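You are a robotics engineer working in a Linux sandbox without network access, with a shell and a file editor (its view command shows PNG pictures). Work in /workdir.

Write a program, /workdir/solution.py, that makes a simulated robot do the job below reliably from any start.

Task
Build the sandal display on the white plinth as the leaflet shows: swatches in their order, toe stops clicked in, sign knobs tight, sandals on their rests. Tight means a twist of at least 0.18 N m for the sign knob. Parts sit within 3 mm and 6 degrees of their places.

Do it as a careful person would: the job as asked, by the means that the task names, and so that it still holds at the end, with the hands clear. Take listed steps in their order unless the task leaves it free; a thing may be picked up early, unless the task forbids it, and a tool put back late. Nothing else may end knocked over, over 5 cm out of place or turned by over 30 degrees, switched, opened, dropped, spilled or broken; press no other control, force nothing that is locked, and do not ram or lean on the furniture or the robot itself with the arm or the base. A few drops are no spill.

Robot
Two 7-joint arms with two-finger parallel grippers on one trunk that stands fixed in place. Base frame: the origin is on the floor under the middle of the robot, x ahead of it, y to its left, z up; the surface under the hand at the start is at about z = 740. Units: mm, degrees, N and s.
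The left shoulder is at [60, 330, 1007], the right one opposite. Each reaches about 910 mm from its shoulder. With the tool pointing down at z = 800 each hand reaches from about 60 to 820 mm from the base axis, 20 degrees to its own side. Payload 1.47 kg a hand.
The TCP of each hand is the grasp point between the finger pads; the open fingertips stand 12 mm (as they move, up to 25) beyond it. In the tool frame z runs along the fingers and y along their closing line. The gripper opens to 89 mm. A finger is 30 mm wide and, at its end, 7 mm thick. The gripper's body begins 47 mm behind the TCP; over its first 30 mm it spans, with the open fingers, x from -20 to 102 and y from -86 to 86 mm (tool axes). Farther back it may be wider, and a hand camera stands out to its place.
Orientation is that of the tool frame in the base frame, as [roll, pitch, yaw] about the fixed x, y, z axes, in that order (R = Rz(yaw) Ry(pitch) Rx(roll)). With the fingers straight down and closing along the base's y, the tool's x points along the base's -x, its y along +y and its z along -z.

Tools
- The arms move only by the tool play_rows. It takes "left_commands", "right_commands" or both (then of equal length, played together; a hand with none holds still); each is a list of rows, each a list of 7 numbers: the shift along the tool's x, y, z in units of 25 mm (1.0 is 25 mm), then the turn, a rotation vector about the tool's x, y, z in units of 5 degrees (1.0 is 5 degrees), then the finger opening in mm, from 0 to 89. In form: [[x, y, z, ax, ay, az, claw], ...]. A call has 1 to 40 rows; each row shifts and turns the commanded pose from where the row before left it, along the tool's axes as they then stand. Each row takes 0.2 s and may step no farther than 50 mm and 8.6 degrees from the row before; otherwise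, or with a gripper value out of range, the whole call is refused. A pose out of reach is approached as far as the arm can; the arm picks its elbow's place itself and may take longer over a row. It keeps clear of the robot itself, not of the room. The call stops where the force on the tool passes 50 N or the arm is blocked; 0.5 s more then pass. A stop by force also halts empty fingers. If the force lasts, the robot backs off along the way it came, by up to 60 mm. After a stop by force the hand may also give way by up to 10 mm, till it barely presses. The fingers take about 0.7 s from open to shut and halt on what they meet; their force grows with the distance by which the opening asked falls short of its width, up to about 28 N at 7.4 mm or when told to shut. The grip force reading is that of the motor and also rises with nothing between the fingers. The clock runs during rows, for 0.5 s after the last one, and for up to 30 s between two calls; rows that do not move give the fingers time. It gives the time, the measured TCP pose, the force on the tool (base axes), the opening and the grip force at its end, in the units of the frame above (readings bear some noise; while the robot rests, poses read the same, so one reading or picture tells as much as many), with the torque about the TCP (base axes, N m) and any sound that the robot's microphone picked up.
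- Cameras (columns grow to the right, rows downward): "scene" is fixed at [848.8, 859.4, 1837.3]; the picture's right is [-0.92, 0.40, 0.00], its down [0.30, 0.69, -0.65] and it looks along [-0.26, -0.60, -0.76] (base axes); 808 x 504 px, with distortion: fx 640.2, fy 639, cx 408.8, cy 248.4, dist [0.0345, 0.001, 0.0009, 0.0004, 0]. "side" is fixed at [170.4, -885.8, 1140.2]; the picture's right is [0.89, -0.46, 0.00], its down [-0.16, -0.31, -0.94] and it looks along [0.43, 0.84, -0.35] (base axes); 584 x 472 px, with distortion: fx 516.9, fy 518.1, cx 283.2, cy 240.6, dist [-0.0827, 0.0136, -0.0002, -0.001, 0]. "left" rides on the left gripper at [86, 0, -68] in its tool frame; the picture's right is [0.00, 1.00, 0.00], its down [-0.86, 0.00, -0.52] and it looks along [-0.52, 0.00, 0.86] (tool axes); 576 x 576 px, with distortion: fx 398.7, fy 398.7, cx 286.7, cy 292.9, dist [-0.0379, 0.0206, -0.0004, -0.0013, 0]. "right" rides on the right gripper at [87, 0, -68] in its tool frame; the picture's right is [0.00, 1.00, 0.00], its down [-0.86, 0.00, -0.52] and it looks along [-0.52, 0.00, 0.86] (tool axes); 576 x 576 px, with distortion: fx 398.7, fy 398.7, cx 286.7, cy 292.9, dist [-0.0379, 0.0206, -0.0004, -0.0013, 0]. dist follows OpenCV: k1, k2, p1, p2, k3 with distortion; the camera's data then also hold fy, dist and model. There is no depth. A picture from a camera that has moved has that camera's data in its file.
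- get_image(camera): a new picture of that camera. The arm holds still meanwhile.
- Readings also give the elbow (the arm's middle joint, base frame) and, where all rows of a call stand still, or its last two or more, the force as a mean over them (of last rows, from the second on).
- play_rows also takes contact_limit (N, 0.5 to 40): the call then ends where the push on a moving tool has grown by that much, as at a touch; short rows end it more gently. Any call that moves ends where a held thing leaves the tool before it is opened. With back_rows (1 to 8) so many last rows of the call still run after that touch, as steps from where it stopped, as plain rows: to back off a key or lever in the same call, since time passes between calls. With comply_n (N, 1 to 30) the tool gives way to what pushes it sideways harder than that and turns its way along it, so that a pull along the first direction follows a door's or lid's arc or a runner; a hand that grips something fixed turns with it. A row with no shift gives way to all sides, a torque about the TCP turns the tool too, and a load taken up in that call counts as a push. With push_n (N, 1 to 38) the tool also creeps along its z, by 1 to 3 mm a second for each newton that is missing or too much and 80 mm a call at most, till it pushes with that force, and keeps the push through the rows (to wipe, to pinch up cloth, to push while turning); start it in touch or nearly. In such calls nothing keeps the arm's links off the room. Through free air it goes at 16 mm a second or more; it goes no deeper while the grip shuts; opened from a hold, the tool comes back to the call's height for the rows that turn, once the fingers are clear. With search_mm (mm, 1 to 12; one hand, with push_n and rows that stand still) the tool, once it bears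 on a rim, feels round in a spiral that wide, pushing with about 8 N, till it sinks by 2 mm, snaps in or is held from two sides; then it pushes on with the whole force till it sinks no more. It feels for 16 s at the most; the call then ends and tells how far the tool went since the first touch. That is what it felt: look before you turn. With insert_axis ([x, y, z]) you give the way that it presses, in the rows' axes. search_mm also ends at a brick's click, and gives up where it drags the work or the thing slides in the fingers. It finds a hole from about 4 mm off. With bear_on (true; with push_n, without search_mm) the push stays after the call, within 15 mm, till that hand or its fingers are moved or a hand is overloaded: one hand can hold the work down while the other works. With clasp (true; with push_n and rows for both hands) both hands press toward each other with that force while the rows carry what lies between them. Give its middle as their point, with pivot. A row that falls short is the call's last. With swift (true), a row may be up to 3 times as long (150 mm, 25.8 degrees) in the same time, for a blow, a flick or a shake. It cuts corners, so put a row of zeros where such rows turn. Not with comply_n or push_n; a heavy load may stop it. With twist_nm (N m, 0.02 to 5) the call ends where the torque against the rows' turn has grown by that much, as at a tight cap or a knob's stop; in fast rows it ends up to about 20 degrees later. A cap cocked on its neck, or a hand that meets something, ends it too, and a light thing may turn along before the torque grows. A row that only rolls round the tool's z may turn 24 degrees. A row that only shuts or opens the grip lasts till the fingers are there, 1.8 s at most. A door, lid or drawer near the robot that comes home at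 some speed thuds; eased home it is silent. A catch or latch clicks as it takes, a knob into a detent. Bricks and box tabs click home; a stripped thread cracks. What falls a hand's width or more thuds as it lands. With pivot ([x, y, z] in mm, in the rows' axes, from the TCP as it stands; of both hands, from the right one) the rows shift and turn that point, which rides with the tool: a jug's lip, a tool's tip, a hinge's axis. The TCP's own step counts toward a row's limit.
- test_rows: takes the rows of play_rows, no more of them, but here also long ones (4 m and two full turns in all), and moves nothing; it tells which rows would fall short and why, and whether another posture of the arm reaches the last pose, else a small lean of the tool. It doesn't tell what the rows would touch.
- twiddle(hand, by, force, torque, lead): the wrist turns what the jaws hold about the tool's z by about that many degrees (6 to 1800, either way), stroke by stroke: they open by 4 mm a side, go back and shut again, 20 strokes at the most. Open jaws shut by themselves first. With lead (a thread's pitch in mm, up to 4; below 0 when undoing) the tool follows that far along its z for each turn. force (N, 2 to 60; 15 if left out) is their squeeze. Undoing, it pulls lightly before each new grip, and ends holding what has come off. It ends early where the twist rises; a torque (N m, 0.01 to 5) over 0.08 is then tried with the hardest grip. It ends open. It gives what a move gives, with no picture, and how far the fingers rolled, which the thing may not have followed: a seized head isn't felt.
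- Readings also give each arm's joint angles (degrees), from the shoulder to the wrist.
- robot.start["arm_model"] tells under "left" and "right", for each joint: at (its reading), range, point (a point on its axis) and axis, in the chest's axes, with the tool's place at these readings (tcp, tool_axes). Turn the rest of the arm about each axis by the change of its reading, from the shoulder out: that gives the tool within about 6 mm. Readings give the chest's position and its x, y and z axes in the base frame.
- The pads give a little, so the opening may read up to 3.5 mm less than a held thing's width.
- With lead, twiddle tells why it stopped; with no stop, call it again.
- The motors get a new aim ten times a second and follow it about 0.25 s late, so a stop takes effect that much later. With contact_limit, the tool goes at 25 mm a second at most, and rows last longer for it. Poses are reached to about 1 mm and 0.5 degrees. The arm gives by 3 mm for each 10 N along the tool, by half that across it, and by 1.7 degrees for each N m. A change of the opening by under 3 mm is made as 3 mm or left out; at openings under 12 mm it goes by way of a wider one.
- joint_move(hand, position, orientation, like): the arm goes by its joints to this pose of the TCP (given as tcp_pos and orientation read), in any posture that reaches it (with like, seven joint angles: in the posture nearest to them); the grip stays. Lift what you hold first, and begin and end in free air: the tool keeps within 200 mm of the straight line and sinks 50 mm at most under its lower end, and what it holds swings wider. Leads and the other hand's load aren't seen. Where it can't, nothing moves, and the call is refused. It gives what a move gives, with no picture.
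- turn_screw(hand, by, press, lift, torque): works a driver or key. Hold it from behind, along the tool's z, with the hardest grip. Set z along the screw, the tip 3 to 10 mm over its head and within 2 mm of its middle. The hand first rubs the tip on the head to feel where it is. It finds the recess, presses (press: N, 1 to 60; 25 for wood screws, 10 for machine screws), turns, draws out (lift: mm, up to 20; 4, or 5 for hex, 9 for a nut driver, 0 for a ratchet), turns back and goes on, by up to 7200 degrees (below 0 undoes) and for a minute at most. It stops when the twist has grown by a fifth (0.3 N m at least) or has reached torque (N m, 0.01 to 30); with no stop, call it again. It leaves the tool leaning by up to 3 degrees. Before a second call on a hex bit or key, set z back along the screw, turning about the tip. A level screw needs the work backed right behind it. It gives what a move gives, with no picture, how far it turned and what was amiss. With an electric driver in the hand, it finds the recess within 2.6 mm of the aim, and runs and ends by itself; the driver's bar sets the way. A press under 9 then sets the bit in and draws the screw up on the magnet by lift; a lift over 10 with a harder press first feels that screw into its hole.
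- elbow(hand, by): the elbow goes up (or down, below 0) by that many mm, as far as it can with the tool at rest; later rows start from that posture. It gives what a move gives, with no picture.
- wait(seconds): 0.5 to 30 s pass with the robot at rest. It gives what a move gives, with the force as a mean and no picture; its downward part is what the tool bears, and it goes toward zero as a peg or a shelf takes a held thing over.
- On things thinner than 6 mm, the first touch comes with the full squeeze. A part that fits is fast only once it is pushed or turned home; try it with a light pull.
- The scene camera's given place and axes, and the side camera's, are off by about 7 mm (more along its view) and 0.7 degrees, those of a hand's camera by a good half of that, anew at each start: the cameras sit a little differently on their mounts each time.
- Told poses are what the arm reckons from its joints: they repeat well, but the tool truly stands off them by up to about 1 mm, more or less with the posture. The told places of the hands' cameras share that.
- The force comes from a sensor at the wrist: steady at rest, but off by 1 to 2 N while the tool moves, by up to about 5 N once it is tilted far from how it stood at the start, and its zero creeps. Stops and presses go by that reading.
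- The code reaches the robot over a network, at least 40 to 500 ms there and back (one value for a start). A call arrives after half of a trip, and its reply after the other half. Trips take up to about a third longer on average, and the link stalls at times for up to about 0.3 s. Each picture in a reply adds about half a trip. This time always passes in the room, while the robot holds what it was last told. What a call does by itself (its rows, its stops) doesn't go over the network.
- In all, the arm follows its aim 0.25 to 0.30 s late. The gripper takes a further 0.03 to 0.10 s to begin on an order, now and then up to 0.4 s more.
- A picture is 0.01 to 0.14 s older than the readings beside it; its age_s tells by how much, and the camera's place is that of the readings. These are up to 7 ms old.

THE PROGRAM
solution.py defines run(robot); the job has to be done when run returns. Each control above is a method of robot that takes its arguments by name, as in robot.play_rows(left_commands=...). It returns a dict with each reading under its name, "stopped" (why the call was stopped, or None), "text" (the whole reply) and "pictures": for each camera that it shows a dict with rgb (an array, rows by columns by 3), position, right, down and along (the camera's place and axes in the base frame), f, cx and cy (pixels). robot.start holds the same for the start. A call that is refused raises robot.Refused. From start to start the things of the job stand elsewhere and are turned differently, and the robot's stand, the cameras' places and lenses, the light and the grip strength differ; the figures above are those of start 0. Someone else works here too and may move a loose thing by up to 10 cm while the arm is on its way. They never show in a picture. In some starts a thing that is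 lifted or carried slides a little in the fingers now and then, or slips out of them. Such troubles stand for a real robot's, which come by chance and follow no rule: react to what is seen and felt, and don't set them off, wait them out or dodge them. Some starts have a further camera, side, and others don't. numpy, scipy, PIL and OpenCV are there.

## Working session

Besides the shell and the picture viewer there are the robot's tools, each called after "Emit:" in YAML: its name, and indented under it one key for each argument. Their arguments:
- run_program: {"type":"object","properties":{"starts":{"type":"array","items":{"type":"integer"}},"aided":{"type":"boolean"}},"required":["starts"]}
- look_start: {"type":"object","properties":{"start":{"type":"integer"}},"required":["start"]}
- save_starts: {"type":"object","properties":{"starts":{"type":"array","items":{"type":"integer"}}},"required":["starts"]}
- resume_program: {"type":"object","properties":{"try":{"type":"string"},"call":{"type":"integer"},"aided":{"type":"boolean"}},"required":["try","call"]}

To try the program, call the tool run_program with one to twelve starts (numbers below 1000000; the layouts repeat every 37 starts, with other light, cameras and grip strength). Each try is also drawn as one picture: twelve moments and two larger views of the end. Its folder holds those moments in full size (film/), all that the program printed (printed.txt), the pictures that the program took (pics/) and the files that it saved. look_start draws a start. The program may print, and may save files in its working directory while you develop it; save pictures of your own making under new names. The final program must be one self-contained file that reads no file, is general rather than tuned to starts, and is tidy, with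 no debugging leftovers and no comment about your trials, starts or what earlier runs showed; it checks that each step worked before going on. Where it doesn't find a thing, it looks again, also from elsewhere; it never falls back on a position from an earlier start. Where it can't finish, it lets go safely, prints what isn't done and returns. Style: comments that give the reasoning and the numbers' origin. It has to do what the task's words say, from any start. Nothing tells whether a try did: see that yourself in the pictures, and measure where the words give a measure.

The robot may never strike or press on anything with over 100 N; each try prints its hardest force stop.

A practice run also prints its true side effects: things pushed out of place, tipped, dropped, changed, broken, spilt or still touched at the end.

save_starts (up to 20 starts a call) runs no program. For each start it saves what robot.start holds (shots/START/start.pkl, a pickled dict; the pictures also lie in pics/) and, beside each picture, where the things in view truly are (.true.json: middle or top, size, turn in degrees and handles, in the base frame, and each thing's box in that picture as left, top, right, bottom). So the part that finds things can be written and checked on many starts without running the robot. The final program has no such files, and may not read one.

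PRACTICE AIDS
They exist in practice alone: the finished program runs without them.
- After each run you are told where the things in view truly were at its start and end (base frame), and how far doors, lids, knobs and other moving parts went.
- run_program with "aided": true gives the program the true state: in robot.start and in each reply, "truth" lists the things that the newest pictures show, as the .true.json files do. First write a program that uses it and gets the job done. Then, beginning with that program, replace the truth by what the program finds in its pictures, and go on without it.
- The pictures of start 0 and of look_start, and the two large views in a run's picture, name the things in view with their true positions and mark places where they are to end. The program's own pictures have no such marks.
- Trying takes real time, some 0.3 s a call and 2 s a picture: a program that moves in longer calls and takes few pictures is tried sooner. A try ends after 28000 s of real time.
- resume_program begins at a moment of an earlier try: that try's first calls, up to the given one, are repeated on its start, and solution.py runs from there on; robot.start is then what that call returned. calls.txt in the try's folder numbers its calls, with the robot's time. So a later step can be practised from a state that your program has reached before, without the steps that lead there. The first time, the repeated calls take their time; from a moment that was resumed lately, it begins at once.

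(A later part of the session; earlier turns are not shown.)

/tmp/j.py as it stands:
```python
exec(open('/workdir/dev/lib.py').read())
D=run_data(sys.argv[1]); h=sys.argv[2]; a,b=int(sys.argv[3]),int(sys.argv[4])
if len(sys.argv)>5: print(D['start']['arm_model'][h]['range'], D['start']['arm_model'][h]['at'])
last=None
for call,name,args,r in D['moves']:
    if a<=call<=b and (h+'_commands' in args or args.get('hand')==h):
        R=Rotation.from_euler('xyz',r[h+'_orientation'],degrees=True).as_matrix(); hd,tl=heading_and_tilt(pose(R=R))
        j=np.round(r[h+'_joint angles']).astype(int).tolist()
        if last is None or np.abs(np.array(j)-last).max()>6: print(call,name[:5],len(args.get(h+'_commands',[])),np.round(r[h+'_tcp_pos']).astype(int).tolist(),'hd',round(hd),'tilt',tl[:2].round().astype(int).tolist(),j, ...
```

```bash
cd /workdir; cat src/j_*.py src/z_*.py; cat dev/full.py
```

```text
# ----------------------------------------------------------------------------------------------
# Building: the leaflet's steps, with the two-handed press of a toe stop and the turning of a knob.
# ----------------------------------------------------------------------------------------------

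SIDES = {1: 'left', -1: 'right'}
POST_HEIGHT = {1: 55.0, -1: 85.0}      # the leaflet has the short post on the left
SLOT_DEPTH = 11.0
SIGN_Z, ROD_TOP = 134.5, 205.0         # on the poles' shoulders
KNOB_Z, THREAD = 190.5, 6.0            # a knob's foot when tight, and how far it is screwed down (pitch 1 mm)
SAG = pose((-0.6, 0, 1.3), spin(Y * -5))       # a rest hangs toe down by the play of its tenon
SANDAL_X = 3.5
STOP_PROUD = 2.8                       # a toe stop's shoulder over the rest before it clicks
TIGHT = 0.24                           # N m: the 0.18 asked for, and the torque reading's scatter twice over


class Builder(Porter):
    def __init__(self, robot):
        super().__init__(robot)
        self.swatches = {colour: swatch(colour) for colour in PRINTED}
        self.holder, self.ticket, self.sign = holder(), ticket(), sign()
        self.posts = {1: post('short post', POST_HEIGHT[1]), -1: post('long post', POST_HEIGHT[-1])}
        self.rests, self.stops, self.poles, self.knobs = (
            {side: make(f'{word} {name}') for side, word in SIDES.items()}
            for make, name in ((rest, 'shoe rest'), (stop, 'toe stop'), (pole, 'sign pole'), (knob, 'sign knob')))
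        self.sandals = {side: sandal(f'{word} sandal', side) for side, word in SIDES.items()}
        groups = (self.swatches, self.posts, self.rests, self.stops, self.poles, self.knobs, self.sandals)
        self.parts = [self.holder, self.ticket, self.sign] + [part for group in groups for part in group.values()]
        self.order = []

    def steps(self):
        """The leaflet's steps in their order, as words and what does them."""
        steps = [('finding the plinth and the parts, and reading the leaflet', self.take_stock)]
        steps += [(f'swatch {k + 1} of 5', functools.partial(self.set_swatch, k)) for k in range(len(WELLS))]
        steps += [('ticket holder', self.set_holder), ('ticket', self.set_ticket)]
        for words, work in (('post', self.set_post), ('shoe rest', self.set_rest), ('toe stop', self.set_stop),
                            ('sign pole', self.set_pole), ('sign', None), ('sign knob', self.set_knob),
                            ('sandal', self.set_sandal)):
            steps += [(f'{word} {words}', functools.partial(work, side)) for side, word in SIDES.items()] if work else [
                (words, self.set_sign)]
        return steps

    def take_stock(self):
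        views = self.find_kit()
        # These come standing in their racks; each is looked at before it is gripped.
        racked = [(self.ticket, pose((-144.5, 406, -13), spin(Y * 4)))]
        for side in SIDES:
            racked += [(self.posts[side], pose((20, side * RACK_Y, -14))), (self.poles[side], pose((75, side * RACK_Y, -14))),
                       (self.stops[side], pose((-35, side * RACK_Y, 6))),
                       (self.rests[side], pose((-9.9, side * PEG_Y, -3), spin(Y * -3.5)))]
        for part, T in racked:
            part.pose, part.sure = self.kit @ T, True
        for group in ([*self.sandals.values(), self.sign],
                      [part for part in self.swatches.values() if part.colour != 'black'],
                      [self.holder, self.swatches['black'], *self.knobs.values()]):
            self.spot(group, views)
        leftward = [0 if part.pose is None else part.pose[1, 3] - self.kit[1, 3] for part in self.knobs.values()]
        if leftward[0] < leftward[1]:
            self.knobs[1].pose, self.knobs[-1].pose = self.knobs[-1].pose, self.knobs[1].pose
        self.unseen = self.unseen[:0]
        self.order = self.read_leaflet()

    def on_plinth(self, part, x, y, z, depth, **options):
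        return Place(self.kit @ pose((x, y, z)) @ part.alike(), depth, **options)

    def set_swatch(self, k):
        part = self.swatches[self.order[k]]
        self.bring(part, self.on_plinth(part, *WELLS[k], -SEAT_DEPTH, SEAT_DEPTH))

    def set_holder(self):
        self.bring(self.holder, self.on_plinth(self.holder, *RECESS, -SEAT_DEPTH, SEAT_DEPTH, fine=True))

    def set_ticket(self):
        """It keeps its print toward the robot, as it has in its stand.

        The slot's play would let it lean by 7 degrees. Put against one rim with a slight lean that
        way, it has its foot on the same side and stays within half of that."""
        leaning = pose((0, 0, 26 - SLOT_DEPTH), spin(Y * 2))
        self.holder.pose = max(self.holder.pose @ self.holder.alike(), key=lambda T: T[:3, 0] @ self.kit[:3, 0])
        self.bring(self.ticket, Place(leaning[None], SLOT_DEPTH, self.holder, settles=pose(R=spin(Y * -2)), nudge=0.8 * X))

    def set_post(self, side):
        self.bring(self.posts[side], self.on_plinth(self.posts[side], 0, side * POST_Y, 0, 22.5))

    def rest_place(self, side):
        return self.on_plinth(self.rests[side], 0, side * POST_Y, POST_HEIGHT[side], 18, settles=SAG)

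    def set_rest(self, side):
        self.rests[side].play = (1.5, 1.5, 0.3, 1, 0.7, 5)
        self.bring(self.rests[side], self.rest_place(side))

    def set_stop(self, side):
        part, base, snaps = self.stops[side], self.rests[side], self.link.snaps
        # Of the pin's 8.5 mm, 4.5 are put in; that keeps it up, and it drops the rest of its way by itself.
        loose = Place(pose(TOE_HOLE + Z * 4) @ part.alike(), 4.5, base, wobbly=True, yields=True, lean=15,
                      settles=pose(Z * (STOP_PROUD - 4)))
        for _ in range(3):
            self.bring(part, loose)
            if self.link.snaps == snaps:
                self.click(part, base, self.rest_place(side).goals()[0])
            if self.link.snaps > snaps:
                self.square(base, self.rest_place(side))
                part.pose = base.pose @ pose(TOE_HOLE)
                return
            part.sure = False
        raise Trouble(f'the {part.name} does not click in')

    def fingertip_poses(self, arm, point, normal, leans, obstacles):
        """Poses in which the shut fingers touch a point of a face with their lowest edge, the easiest first."""
        rolls, leans = np.reshape(np.meshgrid(np.arange(-165, 166, 15), leans), (2, -1))
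        axes = tool_axes(arm.bearing(point) + rolls, leans)
        tips = oblong(15, 7, fingertip(0)) @ np.swapaxes(axes, 1, 2)
        heights = tips @ normal
        touching = heights < heights.min(1, keepdims=True) + 2
        contact = (tips * touching[..., None]).sum(1) / touching.sum(1, keepdims=True)
        tools = pose(point - contact + normal * (contact @ normal - heights.min(1))[:, None], axes)
        gaps, strain = np.transpose([arm.room(shifted(tools, Z * up), hand_boxes(0), obstacles) for up in (8, APPROACH)], (1, 0, 2))
        cost = np.where(gaps.min(0) > 4, 10 * strain.max(0) + 0.1 * np.abs(leans) + np.abs(rolls) / 60, np.inf)
        return [(cost[k], tools[k]) for k in np.argsort(cost) if np.isfinite(cost[k])]

    def pressing_poses(self, stop_top, heel, normal, without):
        """Which arm presses and which holds down, and their poses: the easiest pairs that keep clear of each other."""
        pairs, around = [], self.surroundings(without)
        for presser in self.arms:
            helper = self.other(presser)
            for cost, tool in self.fingertip_poses(presser, stop_top, Z, (0,), around)[:10]:
                taken = grown(np.vstack([presser.body(shifted(tool, Z * up), hand_boxes(0)) for up in (0, 30)]), 20)
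                for more, other in self.fingertip_poses(helper, heel, normal, (0, 15, 25, 35, -15, -25), np.vstack([around, taken]))[:2]:
                    pairs.append((cost + more, presser, tool, helper, other))
        return [pair[1:] for pair in sorted(pairs, key=lambda pair: pair[0])]

    def click(self, part, base, level):
        """Press a toe stop home. The toe hangs free, so the other hand holds the heel down meanwhile."""
        level = pose(level[:3, 3], spin(Z * yaw_of(base.pose)))
        top, heel = apply(level, [TOE_HOLE + Z * (STOP_HEIGHT + STOP_PROUD), (90, 0, rest_top(90))])
        normal = level[:3, :3] @ spin(Y * -REST_SLOPE) @ Z
        for presser, tool, helper, other in self.pressing_poses(top, heel, normal, [part, base])[:8]:
            try:
                self.use(presser)
                self.go(presser, shifted(tool, Z * 30), 0.0)
                self.go(helper, shifted(other, Z * 30), 0.0)
                break
            except Trouble as trouble:
                log('  click poses', trouble)  #DEV
        else:
            raise Trouble(f'the hands find no room to press the {part.name} in')
        hands, homes = (presser, helper), [shifted(tool, Z * 1.5), other]
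        helper.straight_to(other, mm=2.5)
        helper.settle(other)
        presser.straight_to(homes[0], mm=6, contact_limit=TOUCH)
        presser.settle(pose((*tool[:2, 3], presser.tool()[2, 3]), tool[:3, :3]))
        zeros, aimed, snaps = [arm.read('contact_force')[2] for arm in hands], np.zeros((2, 3)), self.link.snaps

        def both(shifts, count):
            rows = {f'{arm.name}_commands': arm.shift_rows(by, np.linalg.norm(by) / count * 1.001)[:count] + arm.still(2)
                    for arm, by in zip(hands, shifts)}
            return self.link.call('play_rows', **rows)['stopped']

        # Each arm gives by about 0.6 mm for each newton, and sideways too. The steps make up for
        # that, so that the rest stays level. The robot would break off at 50 N.
        for _ in range(24):
            forces = [arm.read('contact_force')[2] - zero for arm, zero in zip(hands, zeros)]
            if self.link.snaps > snaps or forces[0] > 39:
                log('  press', np.round(forces, 1), [(arm.tool() - home)[:3, 3] for arm, home in zip(hands, homes)], self.link.snaps - snaps, presser.width())  #DEV
                break
            shifts = 0.7 * np.array([(home - arm.tool())[:3, 3] for arm, home in zip(hands, homes)])
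            shifts[0, 2] = -2.5
            shifts[1, 2] = np.clip(shifts[1, 2] - 2.0 * (forces[0] > 1.5), -4, 1) * (forces[1] < 42)
            aimed += shifts
            if both(shifts, 2):
                aimed[:] = 0
                break
        both(-aimed + [Z * 4, Z * 0.01], 8)
        presser.straight_to(shifted(tool, Z * 30))
        helper.shift(Z * 14, mm=2)
        helper.straight_to(shifted(other, Z * 30))
        self.park(helper)

    def square(self, part, place):
        """Turn a rest straight on its post, if need be, by shutting the fingers on it."""
        for _ in range(3):
            points = apply(part.pose, [(-130, 0, 5), (0, 0, 26), (90, 0, 42)])
            arm = self.use(self.nearer(part.middle()))
            if not self.confirm(part, self.look(arm, points, 290, from_new_side([], 0), [part]), part.play):
                raise Trouble(f'the {part.name} is no longer on its post')
            askew = wrap(yaw_of(part.pose) - yaw_of(self.kit))
            log('askew', askew, truth_error(part))  #DEV
            if abs(askew) < 1.2:
                return
            seen, part.pose = part.pose, place.goals()[0] @ place.settles
            errand = self.plan(part, Place(part.pose[None]))
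            if not errand:
                part.pose = seen
                break
            tool = part.pose @ errand.grip.tool
            errand.arm.follow(errand.way, errand.opening)
            errand.arm.straight_to(tool, mm=6, contact_limit=6)
            errand.arm.settle(tool)
            errand.arm.grip(0)
            errand.arm.grip(errand.opening)
            self.withdraw(errand.arm)
        if not place.has(part):
            raise Trouble(f'the {part.name} stays askew')

    def set_pole(self, side):
        self.check_plinth()
        self.bring(self.poles[side], self.on_plinth(self.poles[side], POLE_X, side * POLE_Y, 0, 27, wobbly=True))

    def set_sign(self):
        self.sign.play = (1.5, 1.5, 0.2, 0.2, 1, 0.7)
        self.bring(self.sign, self.on_plinth(self.sign, POLE_X, 0, SIGN_Z, ROD_TOP - SIGN_Z, wobbly=True))

    def set_knob(self, side):
        part = self.knobs[side]
        end = np.sign(self.sign.pose[:3, 1] @ self.kit[:3, 1]) * side * POLE_Y
        loose = pose((0, end, KNOB_Z + THREAD - SIGN_Z)) @ part.alike()
        self.bring(part, Place(loose, ROD_TOP - KNOB_Z - THREAD, self.sign, wobbly=True, fine=True))
        self.tighten(part)

    def stroke_for(self, part):
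        """An arm over a knob, and the stroke that it has: the tool's pose at its start, and its angle.

        Where the knob is too far for an upright hand, the hand leans and circles round it."""
        foot, obstacles = part.pose[:3, 3], self.surroundings([part, self.sign])
        rolls = np.arange(160, -161, -8)
        for lean, arm in itertools.product((0, 10, 20, 30, 38), sorted(self.arms, key=lambda a: abs(a.shoulder[1] - foot[1]))):
            axes = tool_axes(arm.bearing(foot) + rolls, lean)
            tools = pose(foot + Z * (4.5 + 15 * np.sin(np.radians(lean))) - fingertip(27) * axes[..., 2], axes)
            posture = Posture(arm.shoulder, tools)
            free = arm.room(shifted(tools, Z * -THREAD), hand_boxes(27, 37), obstacles)[0] > 1.8
            free &= (posture.stretch < 632) & (np.abs(posture.roll) < 165)
            runs = [list(run) for good, run in itertools.groupby(range(len(rolls)), free.__getitem__) if good]
            run = max(runs, key=len, default=[])
            while len(run) > 11:
                way = self.way_to(self.use(arm), backed(tools[run[0]], APPROACH), 37.0)
                if way and arm.reaches(way + [Stance.near(tools[k], way[-1].heading + rolls[k] - rolls[run[0]]) for k in run[::3] + run[-1:]]):
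                    arm.follow(way, 37.0)
                    log('stroke', arm.name, lean, rolls[run[0]], rolls[run[-1]])  #DEV
                    return arm, tools[run[0]], float(rolls[run[0]] - rolls[run[-1]])
                run = run[2:-2]
        raise Trouble(f'no hand can turn the {part.name}')

    def tighten(self, part):
        """Screw a knob down, stroke by stroke, and then ease it on till the wrist feels it tight."""
        arm, start, stroke = self.stroke_for(part)
        before = part.pose
        if not self.confirm(part, self.snap(arm), (2, 2, 0.3, 0.2, 0.2, 1)):
            raise Trouble(f'the {part.name} is no longer on its rod')
        centre, start = part.pose[:3, 3], shifted(start, (part.pose - before)[:3, 3] * (1, 1, 0))

        def turn(degrees, per_row, still=1, **options):
            here, count = arm.tool(), max(1, int(np.ceil(abs(degrees) / per_row)))
            poses = np.array([turned(here, spin(Z * degrees * k / count), centre) for k in range(1, count + 1)])
            return arm.play(rows_through(here, poses, arm.opening) + arm.still(still), **options)

        def twist():
            return (arm.read('ft_torque') + np.cross(arm.tool()[:3, 3] - centre, arm.read('contact_force')) / 1000)[2]

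        def gone():
            return heading - arm.stance().heading

        arm.straight_to(start, mm=6, contact_limit=6)
        heading, total, felt = arm.stance().heading, 0.0, []

        def tight():
            """Two readings show it, or the pads have been slipping for a while at a lesser twist that will do."""
            return len(felt) > 1 and (np.mean(felt[-2:]) > TIGHT or np.sum(np.array(felt) > TIGHT - 0.04) > 14)

        while not tight() and total < 360 * (THREAD + 3):
            arm.settle(shifted(start, Z * -min(total / 360, THREAD)), 0.6)
            arm.play(arm.still(3))
            zero = twist()
            arm.grip(0)
            if not -4 < arm.width() - 27 < 2:
                break
            seated = bool(felt) or bool(turn(-stroke, ROW_DEGREES, twist_nm=0.1)['stopped'])
            log('  stroke', round(total), round(gone()), round(twist() - zero, 3), arm.read('contact_force'), (arm.tool() - start)[:3, 3], seated)  #DEV
            while seated and not tight() and gone() < stroke - 4:
                turn(-4, 4, still=3)
                felt.append(twist() - zero)
            log('  ease', round(gone()), np.round(np.array(felt) * 100).astype(int).tolist()) if seated else 0  #DEV
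            if np.max(felt, initial=0) < 0.08:
                felt = []                      # something else had stopped the stroke
            total += gone()
            arm.grip(37)
            if not tight():
                turn(gone(), 24, swift=True)
        arm.grip(37)
        self.withdraw(arm)
        part.pose = shifted(part.pose, Z * -THREAD)
        if not tight():
            raise Trouble(f'the {part.name} does not get tight')

    def set_sandal(self, side):
        """The leaflet's plan has the middle of the sandal over the post."""
        on_slope = pose((SANDAL_X, 0, rest_top(SANDAL_X)), spin(Y * -REST_SLOPE))
        self.bring(self.sandals[side], Place(on_slope[None], base=self.rests[side]))

    def clear_hands(self):
        for work in [self.recover] + [functools.partial(self.park, arm) for arm in self.arms]:
            try:
                work()
            except Trouble as trouble:
                print(f'While taking the hands away: {trouble}.')


def run(robot):
    builder = Builder(robot)
    steps = builder.steps()
    try:
        while steps:
            steps[0][1]()
            steps.pop(0)
    except Trouble as trouble:
        print(f'Stopped: {trouble}. Not done: {", ".join(words for words, _ in steps)}.')
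    else:
        print('The sandal display is built.')
    builder.clear_hands()


# ---- development harness ----
import pickle, io, time, base64, traceback, zlib
np.set_printoptions(suppress=True, precision=1, linewidth=250, legacy='1.25')
DEV = dict(calls=0, t=0, views=[], shows=[], truth={}, states={}, builder=None, moves=[])
LOGF = open('log.txt', 'w')
def log(*a):
    print('%4d %4.0f' % (DEV['calls'], DEV['t']), *[round(float(x), 2) if isinstance(x, (float, np.floating)) else x for x in a], file=LOGF, flush=True)
class Counting:
    def __init__(self, robot): self.r, self.start, self.Refused = robot, robot.start, robot.Refused
    def __getattr__(self, name):
        def call(**k):
            DEV['calls'] += 1
            reply = getattr(self.r, name)(**k)
            DEV['t'] = reply.get('t', DEV['t'])
            if name == 'test_rows' and 'fall short' in reply['text']: log('    test_rows:', reply['text'][:150].replace('\n', ' ').replace('hand would fall short',''))
            return reply
        return call
def trace(name, arguments, reply):
    extra = [x for x in reply['text'].split('\n') if x and not x.startswith(('t:', 'left_', 'right_', 'chest', 'stops so far', 'stopped', 'hardest')) and 'joints allow' not in x]
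    stopped = reply.get('stopped')
    if stopped and 'changed by as much' in stopped: stopped = None
    if name != 'get_image' and (stopped or extra): log('    >', name, (stopped or '')[:200], [x[:160] for x in extra])
    if name in ('play_rows', 'elbow', 'joint_move'): DEV['moves'].append((DEV['calls'], name, arguments, {k: v for k, v in reply.items() if k.endswith(('angles', 'elbow', 'tcp_pos', 'orientation', 'stopped'))}))
    if reply.get('truth') is not None and name == 'get_image': DEV['truth'] = reply['truth']
def keep(view, arm, bench):
    DEV['views'].append(dict(call=DEV['calls'], hand=arm.name, told=view.told, told_tool=view.told_tool, opening=view.opening, focal=view.focal, centre=view.centre, dist=view.dist, others=view.others, truth=DEV['truth']))
def show(part, T, view, bench, text):
    m = Match(part.shape, T, view, (), 2); size = 260
    uv = view.project(apply(T, part.shape.vertices)); uv = np.clip(uv, -50, 626); c = (uv.min(0) + uv.max(0)) / 2; r = min(np.ptp(uv, axis=0).max() / 2 + 35, 320); s = size / (2 * r)
    M = np.array([[s, 0, size / 2 - s * c[0]], [0, s, size / 2 - s * c[1]]])
    im = cv2.warpAffine(((view.rgb / 255.) ** 0.7 * 255).astype(np.uint8), M, (size, size), flags=cv2.INTER_CUBIC)
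    for p, st, o in zip(m.pixels, m.strength, m.offset):
        q = M[:, :2] @ p + M[:, 2]; good = st * np.exp(-.5 * (o / 1.2) ** 2) > 0.35
        cv2.circle(im, (int(q[0] * 8), int(q[1] * 8)), 7, (0, 255, 0) if good else (255, 0, 255), -1, cv2.LINE_AA, 3)
    for k, t in enumerate(('%d %s' % (DEV['calls'], part.name), text)): cv2.putText(im, t, (3, 13 + 14 * k), 0, 0.45, (255, 255, 0), 1)
    DEV['shows'].append((DEV['calls'], part.name, text, cv2.imencode('.jpg', im[..., ::-1])[1].tobytes()))
def truth_error(part, T=None):
    T = part.pose if T is None else T
    if T is None or not DEV['truth']: return ''
    key = part.name.split()[-1]; c = corners(part.shape.boxes).reshape(-1, 3); p = apply(T, (c.min(0) + c.max(0)) / 2)
    near = [t for t in DEV['truth'] if key in t['name']]
    if not near: return ''
    t = min(near, key=lambda t: np.linalg.norm(p - t['centre']))
    return '{err %s tilt %.0f/%.0f yaw %.0f/%.0f}' % (p - t['centre'], angle(T[:3, 2], Z), t['tilt'], yaw_of(T), t['yaw'])
def state_of(b):
    return dict(kit=b.kit, leaflet=b.leaflet, unseen=b.unseen, order=b.order, seats=[dict(a.seat.__dict__) for a in b.arms], openings=[a.opening for a in b.arms],
                parts={p.name: {k: v for k, v in p.__dict__.items() if k in ('pose', 'sure', 'lost_at', 'play', 'seats')} for p in b.parts}, call=DEV['calls'])
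RESUME = None
LAST = None
def run(robot):
    t0 = time.process_time(); first = 0; state = None
    if RESUME:
        first, state, start = pickle.loads(zlib.decompress(base64.b64decode(RESUME))); DEV['calls'] = state['call']
        for k, v in start.items(): robot.start.setdefault(k, v)
    DEV['start'] = {k: v for k, v in robot.start.items() if k not in ('pictures', 'truth', 'text')}
    b = DEV['builder'] = Builder(Counting(robot)); steps = b.steps(); result = 'DONE'
    if state:
        b.kit, b.leaflet, b.unseen, b.order = state['kit'], state['leaflet'], state['unseen'], state['order']
        for a, s, o in zip(b.arms, state['seats'], state['openings']): a.seat.__dict__.update(s); a.opening = o
        for p in b.parts: p.__dict__.update(state['parts'][p.name])
    try:
        for k, (words, work) in list(enumerate(steps))[first:LAST]:
            DEV['states'][k] = pickle.loads(pickle.dumps(state_of(b))); log('=====', k, words)
            work()
        DEV['states'][k + 1] = state_of(b)
        if LAST is None: b.clear_hands()
    except Exception as e:
        result = 'FAILED at %d %s: %r' % (k, words, e); log(traceback.format_exc())
    DEV['final'] = state_of(b); DEV.pop('builder')
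    pickle.dump(DEV, open('data.pkl', 'wb'))
    print(result, 'cpu %.0f t %.0f calls %d' % (time.process_time() - t0, DEV['t'], DEV['calls']))
# practice drops: DROPS maps a part's name to the number of carried rows after which the fingers open
DROPS = {}
_play = Arm.play
def dropping_play(arm, rows, **options):
    name = arm.part.name if arm.part else None
    if name in DROPS and not options and np.abs(np.array(rows)[:, :6]).sum() > 0:
        if DROPS[name] < len(rows):
            k = DROPS.pop(name); wide = min(arm.span + 22, 89)
            rows = rows[:k] + [[*r[:6], wide] for r in rows[k:k + 2]] + [[0] * 6 + [wide]] * 2 + [[0] * 7] * 3
            reply = _play(arm, rows); log('DROPPED', name, apply(inverse(DEV['builder'].kit), apply(arm.tool() @ arm.held, arm.part.shape.middle)))
            return dict(reply, stopped='the held thing left the tool')
        DROPS[name] -= len(rows)
    return _play(arm, rows, **options)
Arm.play = dropping_play
```

```bash
cd /workdir; cat /tmp/held2.py | head -70; cat /tmp/t1.py; cat dev/remock.py; cat dev/mock.py | head -150; cat /tmp/flips.py; ls runs | tail -12
```

```text
exec(open('/workdir/dev/lib.py').read())
H=pickle.load(open('/tmp/held.pkl','rb')); b=offline(run_data('030_start223')); P={p.name:p for p in b.parts}
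def terr(part,T,truth):
    key=part.name.split()[-1]; c=corners(part.shape.boxes).reshape(-1,3); p=apply(T,(c.min(0)+c.max(0))/2)
    near=[t for t in truth or [] if key in t['name']]
    if not near: return np.full(3,np.nan)
    e=p-min(near,key=lambda t:np.linalg.norm(p-t['centre']))['centre']
    return e if np.linalg.norm(e)<30 else np.full(3,np.nan)
def judge(part,held,view):
    before=view.tool@held; y=view.tool[:3,1]
    down=unit(-Z+y*y[2]); axes=np.c_[np.cross(y,down),y,down]
    (_,firm,_),(free,share,length)=(fit(part.shape,before,[view],(),doubt,reaches,axes) for doubt,reaches in (
        ((0.3,0.3,0.3,0.3,0.4,0.3),(6,4,3,2,2)),((0.3,0.3,4,0.3,3,0.3),(24,16,10,5,3,2,2))))
    pts=part.shape.points[visible_edges(part.shape,free,view,())[0]]
    a,c=apply(before,pts),apply(free,pts)
    app=np.sqrt(np.mean(np.sum(np.cross(c-a,unit(a-view.eye))**2,1))) if len(pts) else 0
    return firm,share,length,app,axes.T@(apply(free,part.shape.middle)-apply(before,part.shape.middle)),y@spin_of(free[:3,:3]@before[:3,:3].T),before,free
rows=[]
for run,call,name,held,d in H:
    v=View.__new__(View); v.__dict__.update(d); s=Seat(); s.__dict__.update(d['seat']); v.seat=s; v.maps={}
    part=P[name]; r=judge(part,held,v)
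    h2=inverse(v.tool)@shifted(v.tool@held,Z*3); r2=judge(part,h2,v)
    rows.append((run,call,name,r[:6],r2[:6],terr(part,r[6],v.truth),terr(part,r[7],v.truth)))
pickle.dump(rows,open('/tmp/held_rows.pkl','wb'))
exec(open('/workdir/dev/remock.py').read())
f,b=remock('030_start257'); p=b.swatches['red']; p.sure=True
arm=b.right; ob=b.surroundings([p]); G=[g for g in p.grips if g.rough]
T=((p.pose@p.alike())[:,None]@np.array([g.tool for g in G]))
for w in set(g.width for g in G):
    m=np.array([g.width==w for g in G]); t=T[:,m].reshape(-1,4,4)
    for sl in (8,5):
        g,s=arm.room(t,hand_boxes(w,w+sl),ob); ok=(g>1.8)&np.isfinite(s)
        print(w,m.sum(),sl,ok.sum(),(g>1.8).sum(), stand_off(arm,t[ok],hand_boxes(w+sl),ob)[1].sum() if ok.any() else 0)
print(len(b.stops[1].grips),sorted((round(angle(g.tool[:3,2],-Z)),g.rough) for g in b.stops[1].grips if angle(g.tool[:3,2],-Z)>35)[::4])
t0=time.time(); b.set_swatch(1); print(time.time()-t0)
"the kinematic mock in a state saved by a run"
NOMAIN=1
exec(open('/workdir/dev/mock.py').read())
def remock(run,state=None):
    D=run_data(run); f=Fake(0); f.start=dict(D['start']); f.r=dict(f.start); b=Builder(f); f.setup(b)
    s=D['final'] if state is None else D['states'][state]
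    b.kit,b.leaflet,b.unseen,b.order=s['kit'],s['leaflet'],s['unseen'],s['order']
    for p in b.parts: p.__dict__.update(s['parts'][p.name])
    for a in b.arms: b.park(a)
    return f,b
"kinematic mock: runs the planner over the saved layouts without the simulator"
exec(open('/workdir/dev/lib.py').read())
import time,traceback
VERB=os.environ.get('V')
def log(*a):
    if VERB or (a[0] in ('TROUBLE','stroke','  click poses') and 'NOMAIN' not in globals()): print('   ',*a)
class Refused(Exception): pass
class Fake:
    Refused=Refused
    def __init__(s,n):
        s.start=pickle.load(open(f'/workdir/shots/{n}/start.pkl','rb')); s.r=dict(s.start); s.t=0; s.calls=0
    def setup(s,b): s.arms={a.name:a for a in b.arms}; s.T={a.name:a.told() for a in b.arms}; s.b=b
    def walk(s,h,rows):
        T=s.T[h]; out=[]
        for r in rows:
            T=T@pose(np.array(r[:3])*25,spin(np.array(r[3:6])*5)); out.append(T)
        return np.array(out)
    def test_rows(s,**k):
        (key,rows),=k.items(); h=key.split('_')[0]; s.calls+=1
        if len(rows)>40: raise Refused('long')
        P=Posture(s.arms[h].shoulder,s.walk(h,rows))
        return dict(text='ok' if np.isfinite(P.strain()).all() else 'fall short')
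    def play_rows(s,**k):
        s.calls+=1; n=0; s.r['text']=''; s.r['stopped']=None
        if len([h for h in s.T if h+'_commands' in k])==2:
            assert len(k['left_commands'])==len(k['right_commands']); s.r['text']='heard: snap'
        for h in s.T:
            rows=k.get(h+'_commands')
            if rows is None: continue
            R=np.array(rows); f=3 if k.get('swift') else 1
            assert 1<=len(rows)<=40 and np.linalg.norm(R[:,:3],axis=1).max()<=2*f and np.linalg.norm(R[:,3:6],axis=1).max()<=1.72*f,(R,)
            T=s.T[h]=s.walk(h,rows)[-1]; a=s.arms[h]; P=Posture(a.shoulder,T[None]); n=len(rows)
            j=list(s.r[h+'_joint angles']); j[6]=P.roll[0]*a.roll_sign
            s.r.update({h+'_tcp_pos':T[:3,3].tolist(),h+'_orientation':Rotation.from_matrix(T[:3,:3]).as_euler('xyz',degrees=True).tolist(),h+'_joint angles':j,h+'_elbow':P.elbow[0].tolist(),h+'_gripper_width':rows[-1][6] or (a.span if a.part else 27 if s.knob else 0)})
        s.t+=0.2*n+0.8; s.r['t']=s.t; return dict(s.r)
    def elbow(s,**k): return dict(s.r)
    knob=False
Arm.holds=lambda s:True
Bench.snap=lambda s,a:type('V',(),dict(others=np.zeros((0,5,3)),tool=a.tool(),camera=a.tool()@CAMERA))()
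Bench.confirm=lambda s,*a,**k:True
Bench.check_plinth=lambda s:np.eye(4)
Porter.toe_height=lambda s,*a:0
Arm.play_clear=Arm.play
Porter.check_hold=lambda s,*a:None
def _loc(s,p): v=[]; s.close_look(p,v); s.close_look(p,v); p.sure=True
Bench.locate=_loc
def _t(s,p):
    a,T,st=s.stroke_for(p); p.pose=shifted(p.pose,Z*-6)
Builder.tighten=_t
def layout(n,f,b):
    T={}
    for x in glob.glob(f'/workdir/shots/{n}/pics/*.true.json'):
        for t in json.load(open(x))['things']: T[(t['name'],tuple(t['centre']))]=t
    T=list(T.values()); sp=[t for t in T if t['name']=='sign pole' and t['centre'][1]>0][0]
    b.kit=pose((sp['centre'][0]-75,sp['centre'][1]-410,765)); b.unseen=b.unseen[:0]; b.order=list(PRINTED)
    b.leaflet=grown(moved(leaflet_shape().boxes,pose((240,48,-25))),5)
    b.ticket.pose=b.kit@pose((-143.3,407,-13),spin(Y*3))
    for side in SIDES:
        b.posts[side].pose=b.kit@pose((20,side*RACK_Y,-14)); b.poles[side].pose=b.kit@pose((75,side*RACK_Y,-14)); b.stops[side].pose=b.kit@pose((-35,side*RACK_Y,6))
        b.rests[side].pose=b.kit@pose((-9.5,side*325,-3.4),spin(Y*-3)); b.knobs[side].pose=b.kit@pose((-190,side*350,-25))
    for p in b.parts: p.sure=p.pose is not None
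    def put(p,t,yaw,tilt=np.eye(3)): p.pose=levelled(pose(t['centre'],tilt@spin(Z*yaw))@pose(-p.shape.middle),p)
    for t in T:
        k=apply(inverse(b.kit),t['centre']); out=X*np.sign(k[0]) if abs(k[0]-10)-179>abs(k[1])-439 else Y*np.sign(k[1])
        if 'swatch' in t['name']:
            p=b.swatches[t['name'].split()[0]]; put(p,t,0,spin(np.cross(Z,out)*t['tilt']))
            low=apply(p.pose,p.shape.vertices)[:,2].min(); p.pose[2,3]+=max(0,740-low)
        if 'holder' in t['name']:
            b.holder.pose=pose(t['centre'],spin(Z*(t['yaw']+90))@spin(Y*t['tilt']))@pose(-b.holder.shape.middle)
        if 'sandal' in t['name']: put(b.sandals[int(np.sign(k[1]))],t,t['yaw']+180)
        if t['name']=='display sign': b.sign.pose=pose(t['centre'],spin(Z*(t['yaw']+90))@spin(Y*t['tilt']))@pose(-b.sign.shape.middle)
    for k,p in enumerate(b.parts):
        if p.pose is None: print('   unseen',p.name); p.pose=b.kit@pose((120+3*k,-200-9*k,-16))
for n in map(int,sys.argv[1:] if 'NOMAIN' not in globals() else []):
    f=Fake(n); b=Builder(f); f.setup(b); layout(n,f,b); t0=time.time(); picks=[]
    pk=b.pick
    def pick(e): picks.append(e.part.name.split()[-2][:2]+e.part.name.split()[-1][:2]+e.arm.name[0].upper() if ' ' in e.part.name else e.part.name[:3]); pk(e)
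    b.pick=pick
    for words,work in b.steps()[1:]:
        try: work()
        except Trouble as e: print('   FAILED',words,e)
    print(n,b.kit[:2,3],'cpu %.0f t %.0f calls %d'%(time.time()-t0,f.t,f.calls),len(picks),' '.join(picks),flush=True)
exec(open('/workdir/dev/lib.py').read())
for d in sorted(glob.glob('/workdir/runs/030_*')+glob.glob('/workdir/runs/029_*')):
    try: D=run_data(d)
    except Exception as e: continue
    for h in ('left','right'):
        J=np.array([[c]+list(r[h+'_joint angles']) for c,n,a,r in D['moves']])
        bad=(np.abs(J[:,5])>110)|(J[:,6]<0)
        runs=[(int(g[0][0]),int(g[-1][0])) for k,g in ((k,[x for x,_ in g]) for k,g in itertools.groupby(zip(J,bad),lambda e:e[1])) if k]
        print(d[-12:],h,'j1',J[:,1].min().round(),J[:,1].max().round(),'j2',J[:,2].min().round(),J[:,2].max().round(),'j3',J[:,3].min().round(),J[:,3].max().round(),'j5',J[:,5].min().round(),J[:,5].max().round(),'j6',J[:,6].min().round(),J[:,6].max().round(),runs[:8], int(J[-1,0]))
027_start220
028_start202
029_start196
030_start223
030_start224
030_start226
030_start229
030_start235
030_start245
030_start254
030_start255
030_start257
```

```bash
cd /workdir; python /tmp/flips.py; python /tmp/j.py 030_start254 right 150 215 | cut -c1-150 | head -50; python /tmp/j.py 030_start254 left 150 215 | cut -c1-150 | head -50; tail -25 runs/030_start254/log.txt | cut -c1-200
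```

```text
029_start196 left j1 -15.0 46.0 j2 -30.0 44.0 j3 -37.0 11.0 j5 -18.0 42.0 j6 36.0 88.0 [] 707
029_start196 right j1 -42.0 45.0 j2 -36.0 60.0 j3 -45.0 47.0 j5 -95.0 59.0 j6 8.0 91.0 [] 707
030_start223 left j1 -43.0 104.0 j2 -64.0 64.0 j3 -62.0 57.0 j5 -70.0 65.0 j6 -38.0 114.0 [(696, 698)] 1232
030_start223 right j1 -33.0 174.0 j2 -62.0 70.0 j3 -152.0 44.0 j5 -85.0 53.0 j6 -9.0 111.0 [(1025, 1025)] 1232
030_start224 left j1 -85.0 94.0 j2 -55.0 60.0 j3 -52.0 90.0 j5 -58.0 59.0 j6 -8.0 105.0 [(633, 633)] 888
030_start224 right j1 -172.0 99.0 j2 -66.0 68.0 j3 -82.0 165.0 j5 -60.0 119.0 j6 -23.0 107.0 [(181, 181), (230, 231)] 888
030_start226 left j1 -24.0 101.0 j2 -42.0 58.0 j3 -58.0 46.0 j5 -54.0 60.0 j6 29.0 116.0 [] 574
030_start226 right j1 -55.0 81.0 j2 -76.0 66.0 j3 -57.0 55.0 j5 -81.0 62.0 j6 14.0 108.0 [] 574
030_start229 left j1 -81.0 112.0 j2 -53.0 73.0 j3 -66.0 115.0 j5 -60.0 64.0 j6 17.0 103.0 [] 618
030_start229 right j1 -114.0 175.0 j2 -57.0 67.0 j3 -152.0 160.0 j5 -86.0 176.0 j6 -95.0 107.0 [(372, 618)] 618
030_start235 left j1 15.0 167.0 j2 -41.0 75.0 j3 -156.0 -5.0 j5 -76.0 56.0 j6 7.0 117.0 [] 398
030_start235 right j1 -20.0 75.0 j2 -37.0 68.0 j3 -43.0 21.0 j5 -27.0 54.0 j6 34.0 91.0 [] 398
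030_start245 left j1 -49.0 82.0 j2 -42.0 77.0 j3 -64.0 61.0 j5 -52.0 93.0 j6 9.0 94.0 [] 1858
030_start245 right j1 -162.0 53.0 j2 -68.0 64.0 j3 -92.0 144.0 j5 -89.0 87.0 j6 -6.0 114.0 [(278, 278)] 1858
030_start254 left j1 -21.0 99.0 j2 -31.0 53.0 j3 -67.0 14.0 j5 -76.0 52.0 j6 9.0 103.0 [] 374
030_start254 right j1 -33.0 109.0 j2 -40.0 68.0 j3 -91.0 82.0 j5 -175.0 37.0 j6 -94.0 96.0 [(171, 374)] 374
030_start255 left j1 -46.0 93.0 j2 -29.0 71.0 j3 -55.0 44.0 j5 -80.0 42.0 j6 4.0 104.0 [] 1083
030_start255 right j1 -175.0 51.0 j2 -60.0 65.0 j3 -47.0 160.0 j5 -96.0 64.0 j6 8.0 94.0 [] 1083
030_start257 left j1 -1.0 93.0 j2 -29.0 58.0 j3 -65.0 -6.0 j5 -28.0 49.0 j6 49.0 95.0 [] 125
030_start257 right j1 -18.0 76.0 j2 -50.0 55.0 j3 -60.0 24.0 j5 -45.0 48.0 j6 30.0 101.0 [] 125
153 play_ 16 [755, -184, 1096] hd -23 tilt [-16, -37] [12, 25, 8, 77, -37, 53, 58] [225, -286, 1251]
154 play_ 8 [755, -184, 814] hd -23 tilt [-16, -37] [19, 43, -6, 92, -58, 24, 89] [286, -257, 1186]
157 play_ 11 [768, -204, 820] hd -82 tilt [0, -25] [4, 44, 8, 87, -21, 26, 107] [301, -307, 1180]
158 play_ 10 [781, -221, 826] hd -133 tilt [15, -14] [-3, 51, 14, 71, 4, 43, 134] [320, -333, 1151]
162 play_ 12 [782, -212, 824] hd -63 tilt [7, -16] [-6, 52, 22, 73, -18, 42, 80] [321, -338, 1150]
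163 play_ 10 [784, -204, 822] hd 0 tilt [0, -19] [-6, 53, 26, 73, -34, 43, 29] [323, -337, 1146]
165 play_ 9 [798, -204, 779] hd 0 tilt [0, -18] [-4, 60, 24, 66, -34, 42, 28] [339, -329, 1110]
171 play_ 17 [531, -54, 830] hd 60 tilt [39, -23] [-33, 36, 48, 136, -47, -14, -8] [252, -406, 1222]
172 elbow 0 [530, -54, 830] hd 60 tilt [39, -23] [-19, 32, 30, 128, -78, -20, 26] [254, -367, 1230]
173 play_ 3 [531, -54, 810] hd 60 tilt [39, -23] [-13, 34, 25, 130, -68, -24, 16] [263, -355, 1224]
181 play_ 4 [513, -83, 830] hd 60 tilt [39, -23] [-20, 29, 28, 133, -78, -25, 24] [239, -371, 1241]
184 play_ 16 [314, -591, 1098] hd -15 tilt [0, 0] [-20, 9, -31, 86, -175, -86, 144] [137, -386, 1289]
214 play_ 13 [668, -360, 982] hd 34 tilt [22, -33] [-14, 34, -6, 74, -136, -53, 107] [262, -386, 1219]
151 play_ 15 [308, 590, 1095] hd -74 tilt [0, 0] [-2, -28, -33, 118, -15, 87, -105] [-42, 355, 1286]
187 play_ 18 [534, -45, 847] hd -30 tilt [-1, 0] [27, 34, 14, 92, -8, 56, 13] [237, 226, 1223]
195 play_ 16 [607, 168, 816] hd -30 tilt [0, 0] [9, 29, 8, 103, -5, 47, -10] [245, 293, 1237]
206 play_ 15 [309, 589, 1098] hd 33 tilt [0, 0] [-21, -24, -19, 118, -8, 86, -5] [-18, 319, 1294]
 382  390     test_rows: right : row 2, 3, 4, 5 (row 2: joint 5, 6 at its end (1 is at the shoulder); short by 30.0 mm and 14.0 degrees; another posture o
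 382  390 TROUBLE the right arm finds no place to look from
 382  390 Traceback (most recent call last):
  File "solution.py", line 2847, in run
    work()
    ~~~~^^
  File "solution.py", line 2545, in set_swatch
    self.bring(part, self.on_plinth(part, *WELLS[k], -SEAT_DEPTH, SEAT_DEPTH))
    ~~~~~~~~~~^^^^^^^^^^^^^^^^^^^^^^^^^^^^^^^^^^^^^^^^^^^^^^^^^^^^^^^^^^^^^^^^
  File "solution.py", line 2459, in bring
    self.locate(part)
    ~~~~~~~~~~~^^^^^^
  File "solution.py", line 1927, in locate
    if self.examine(part):
       ~~~~~~~~~~~~^^^^^^
  File "solution.py", line 1882, in examine
    self.close_look(part, views)
    ~~~~~~~~~~~~~~~^^^^^^^^^^^^^
  File "solution.py", line 1870, in close_look
    views.append(self.look(self.use(self.nearer(part.middle())), points, distance, from_new_side(views, 45), [part]))
                 ~~~~~~~~~^^^^^^^^^^^^^^^^^^^^^^^^^^^^^^^^^^^^^^^^^^^^^^^^^^^^^^^^^^^^^^^^^^^^^^^^^^^^^^^^^^^^^^^^^^
  File "solution.py", line 1727, in look
    raise Trouble(f'the {arm.name} arm finds no place to look from')
<run_path>.Trouble: the right arm finds no place to look from
```

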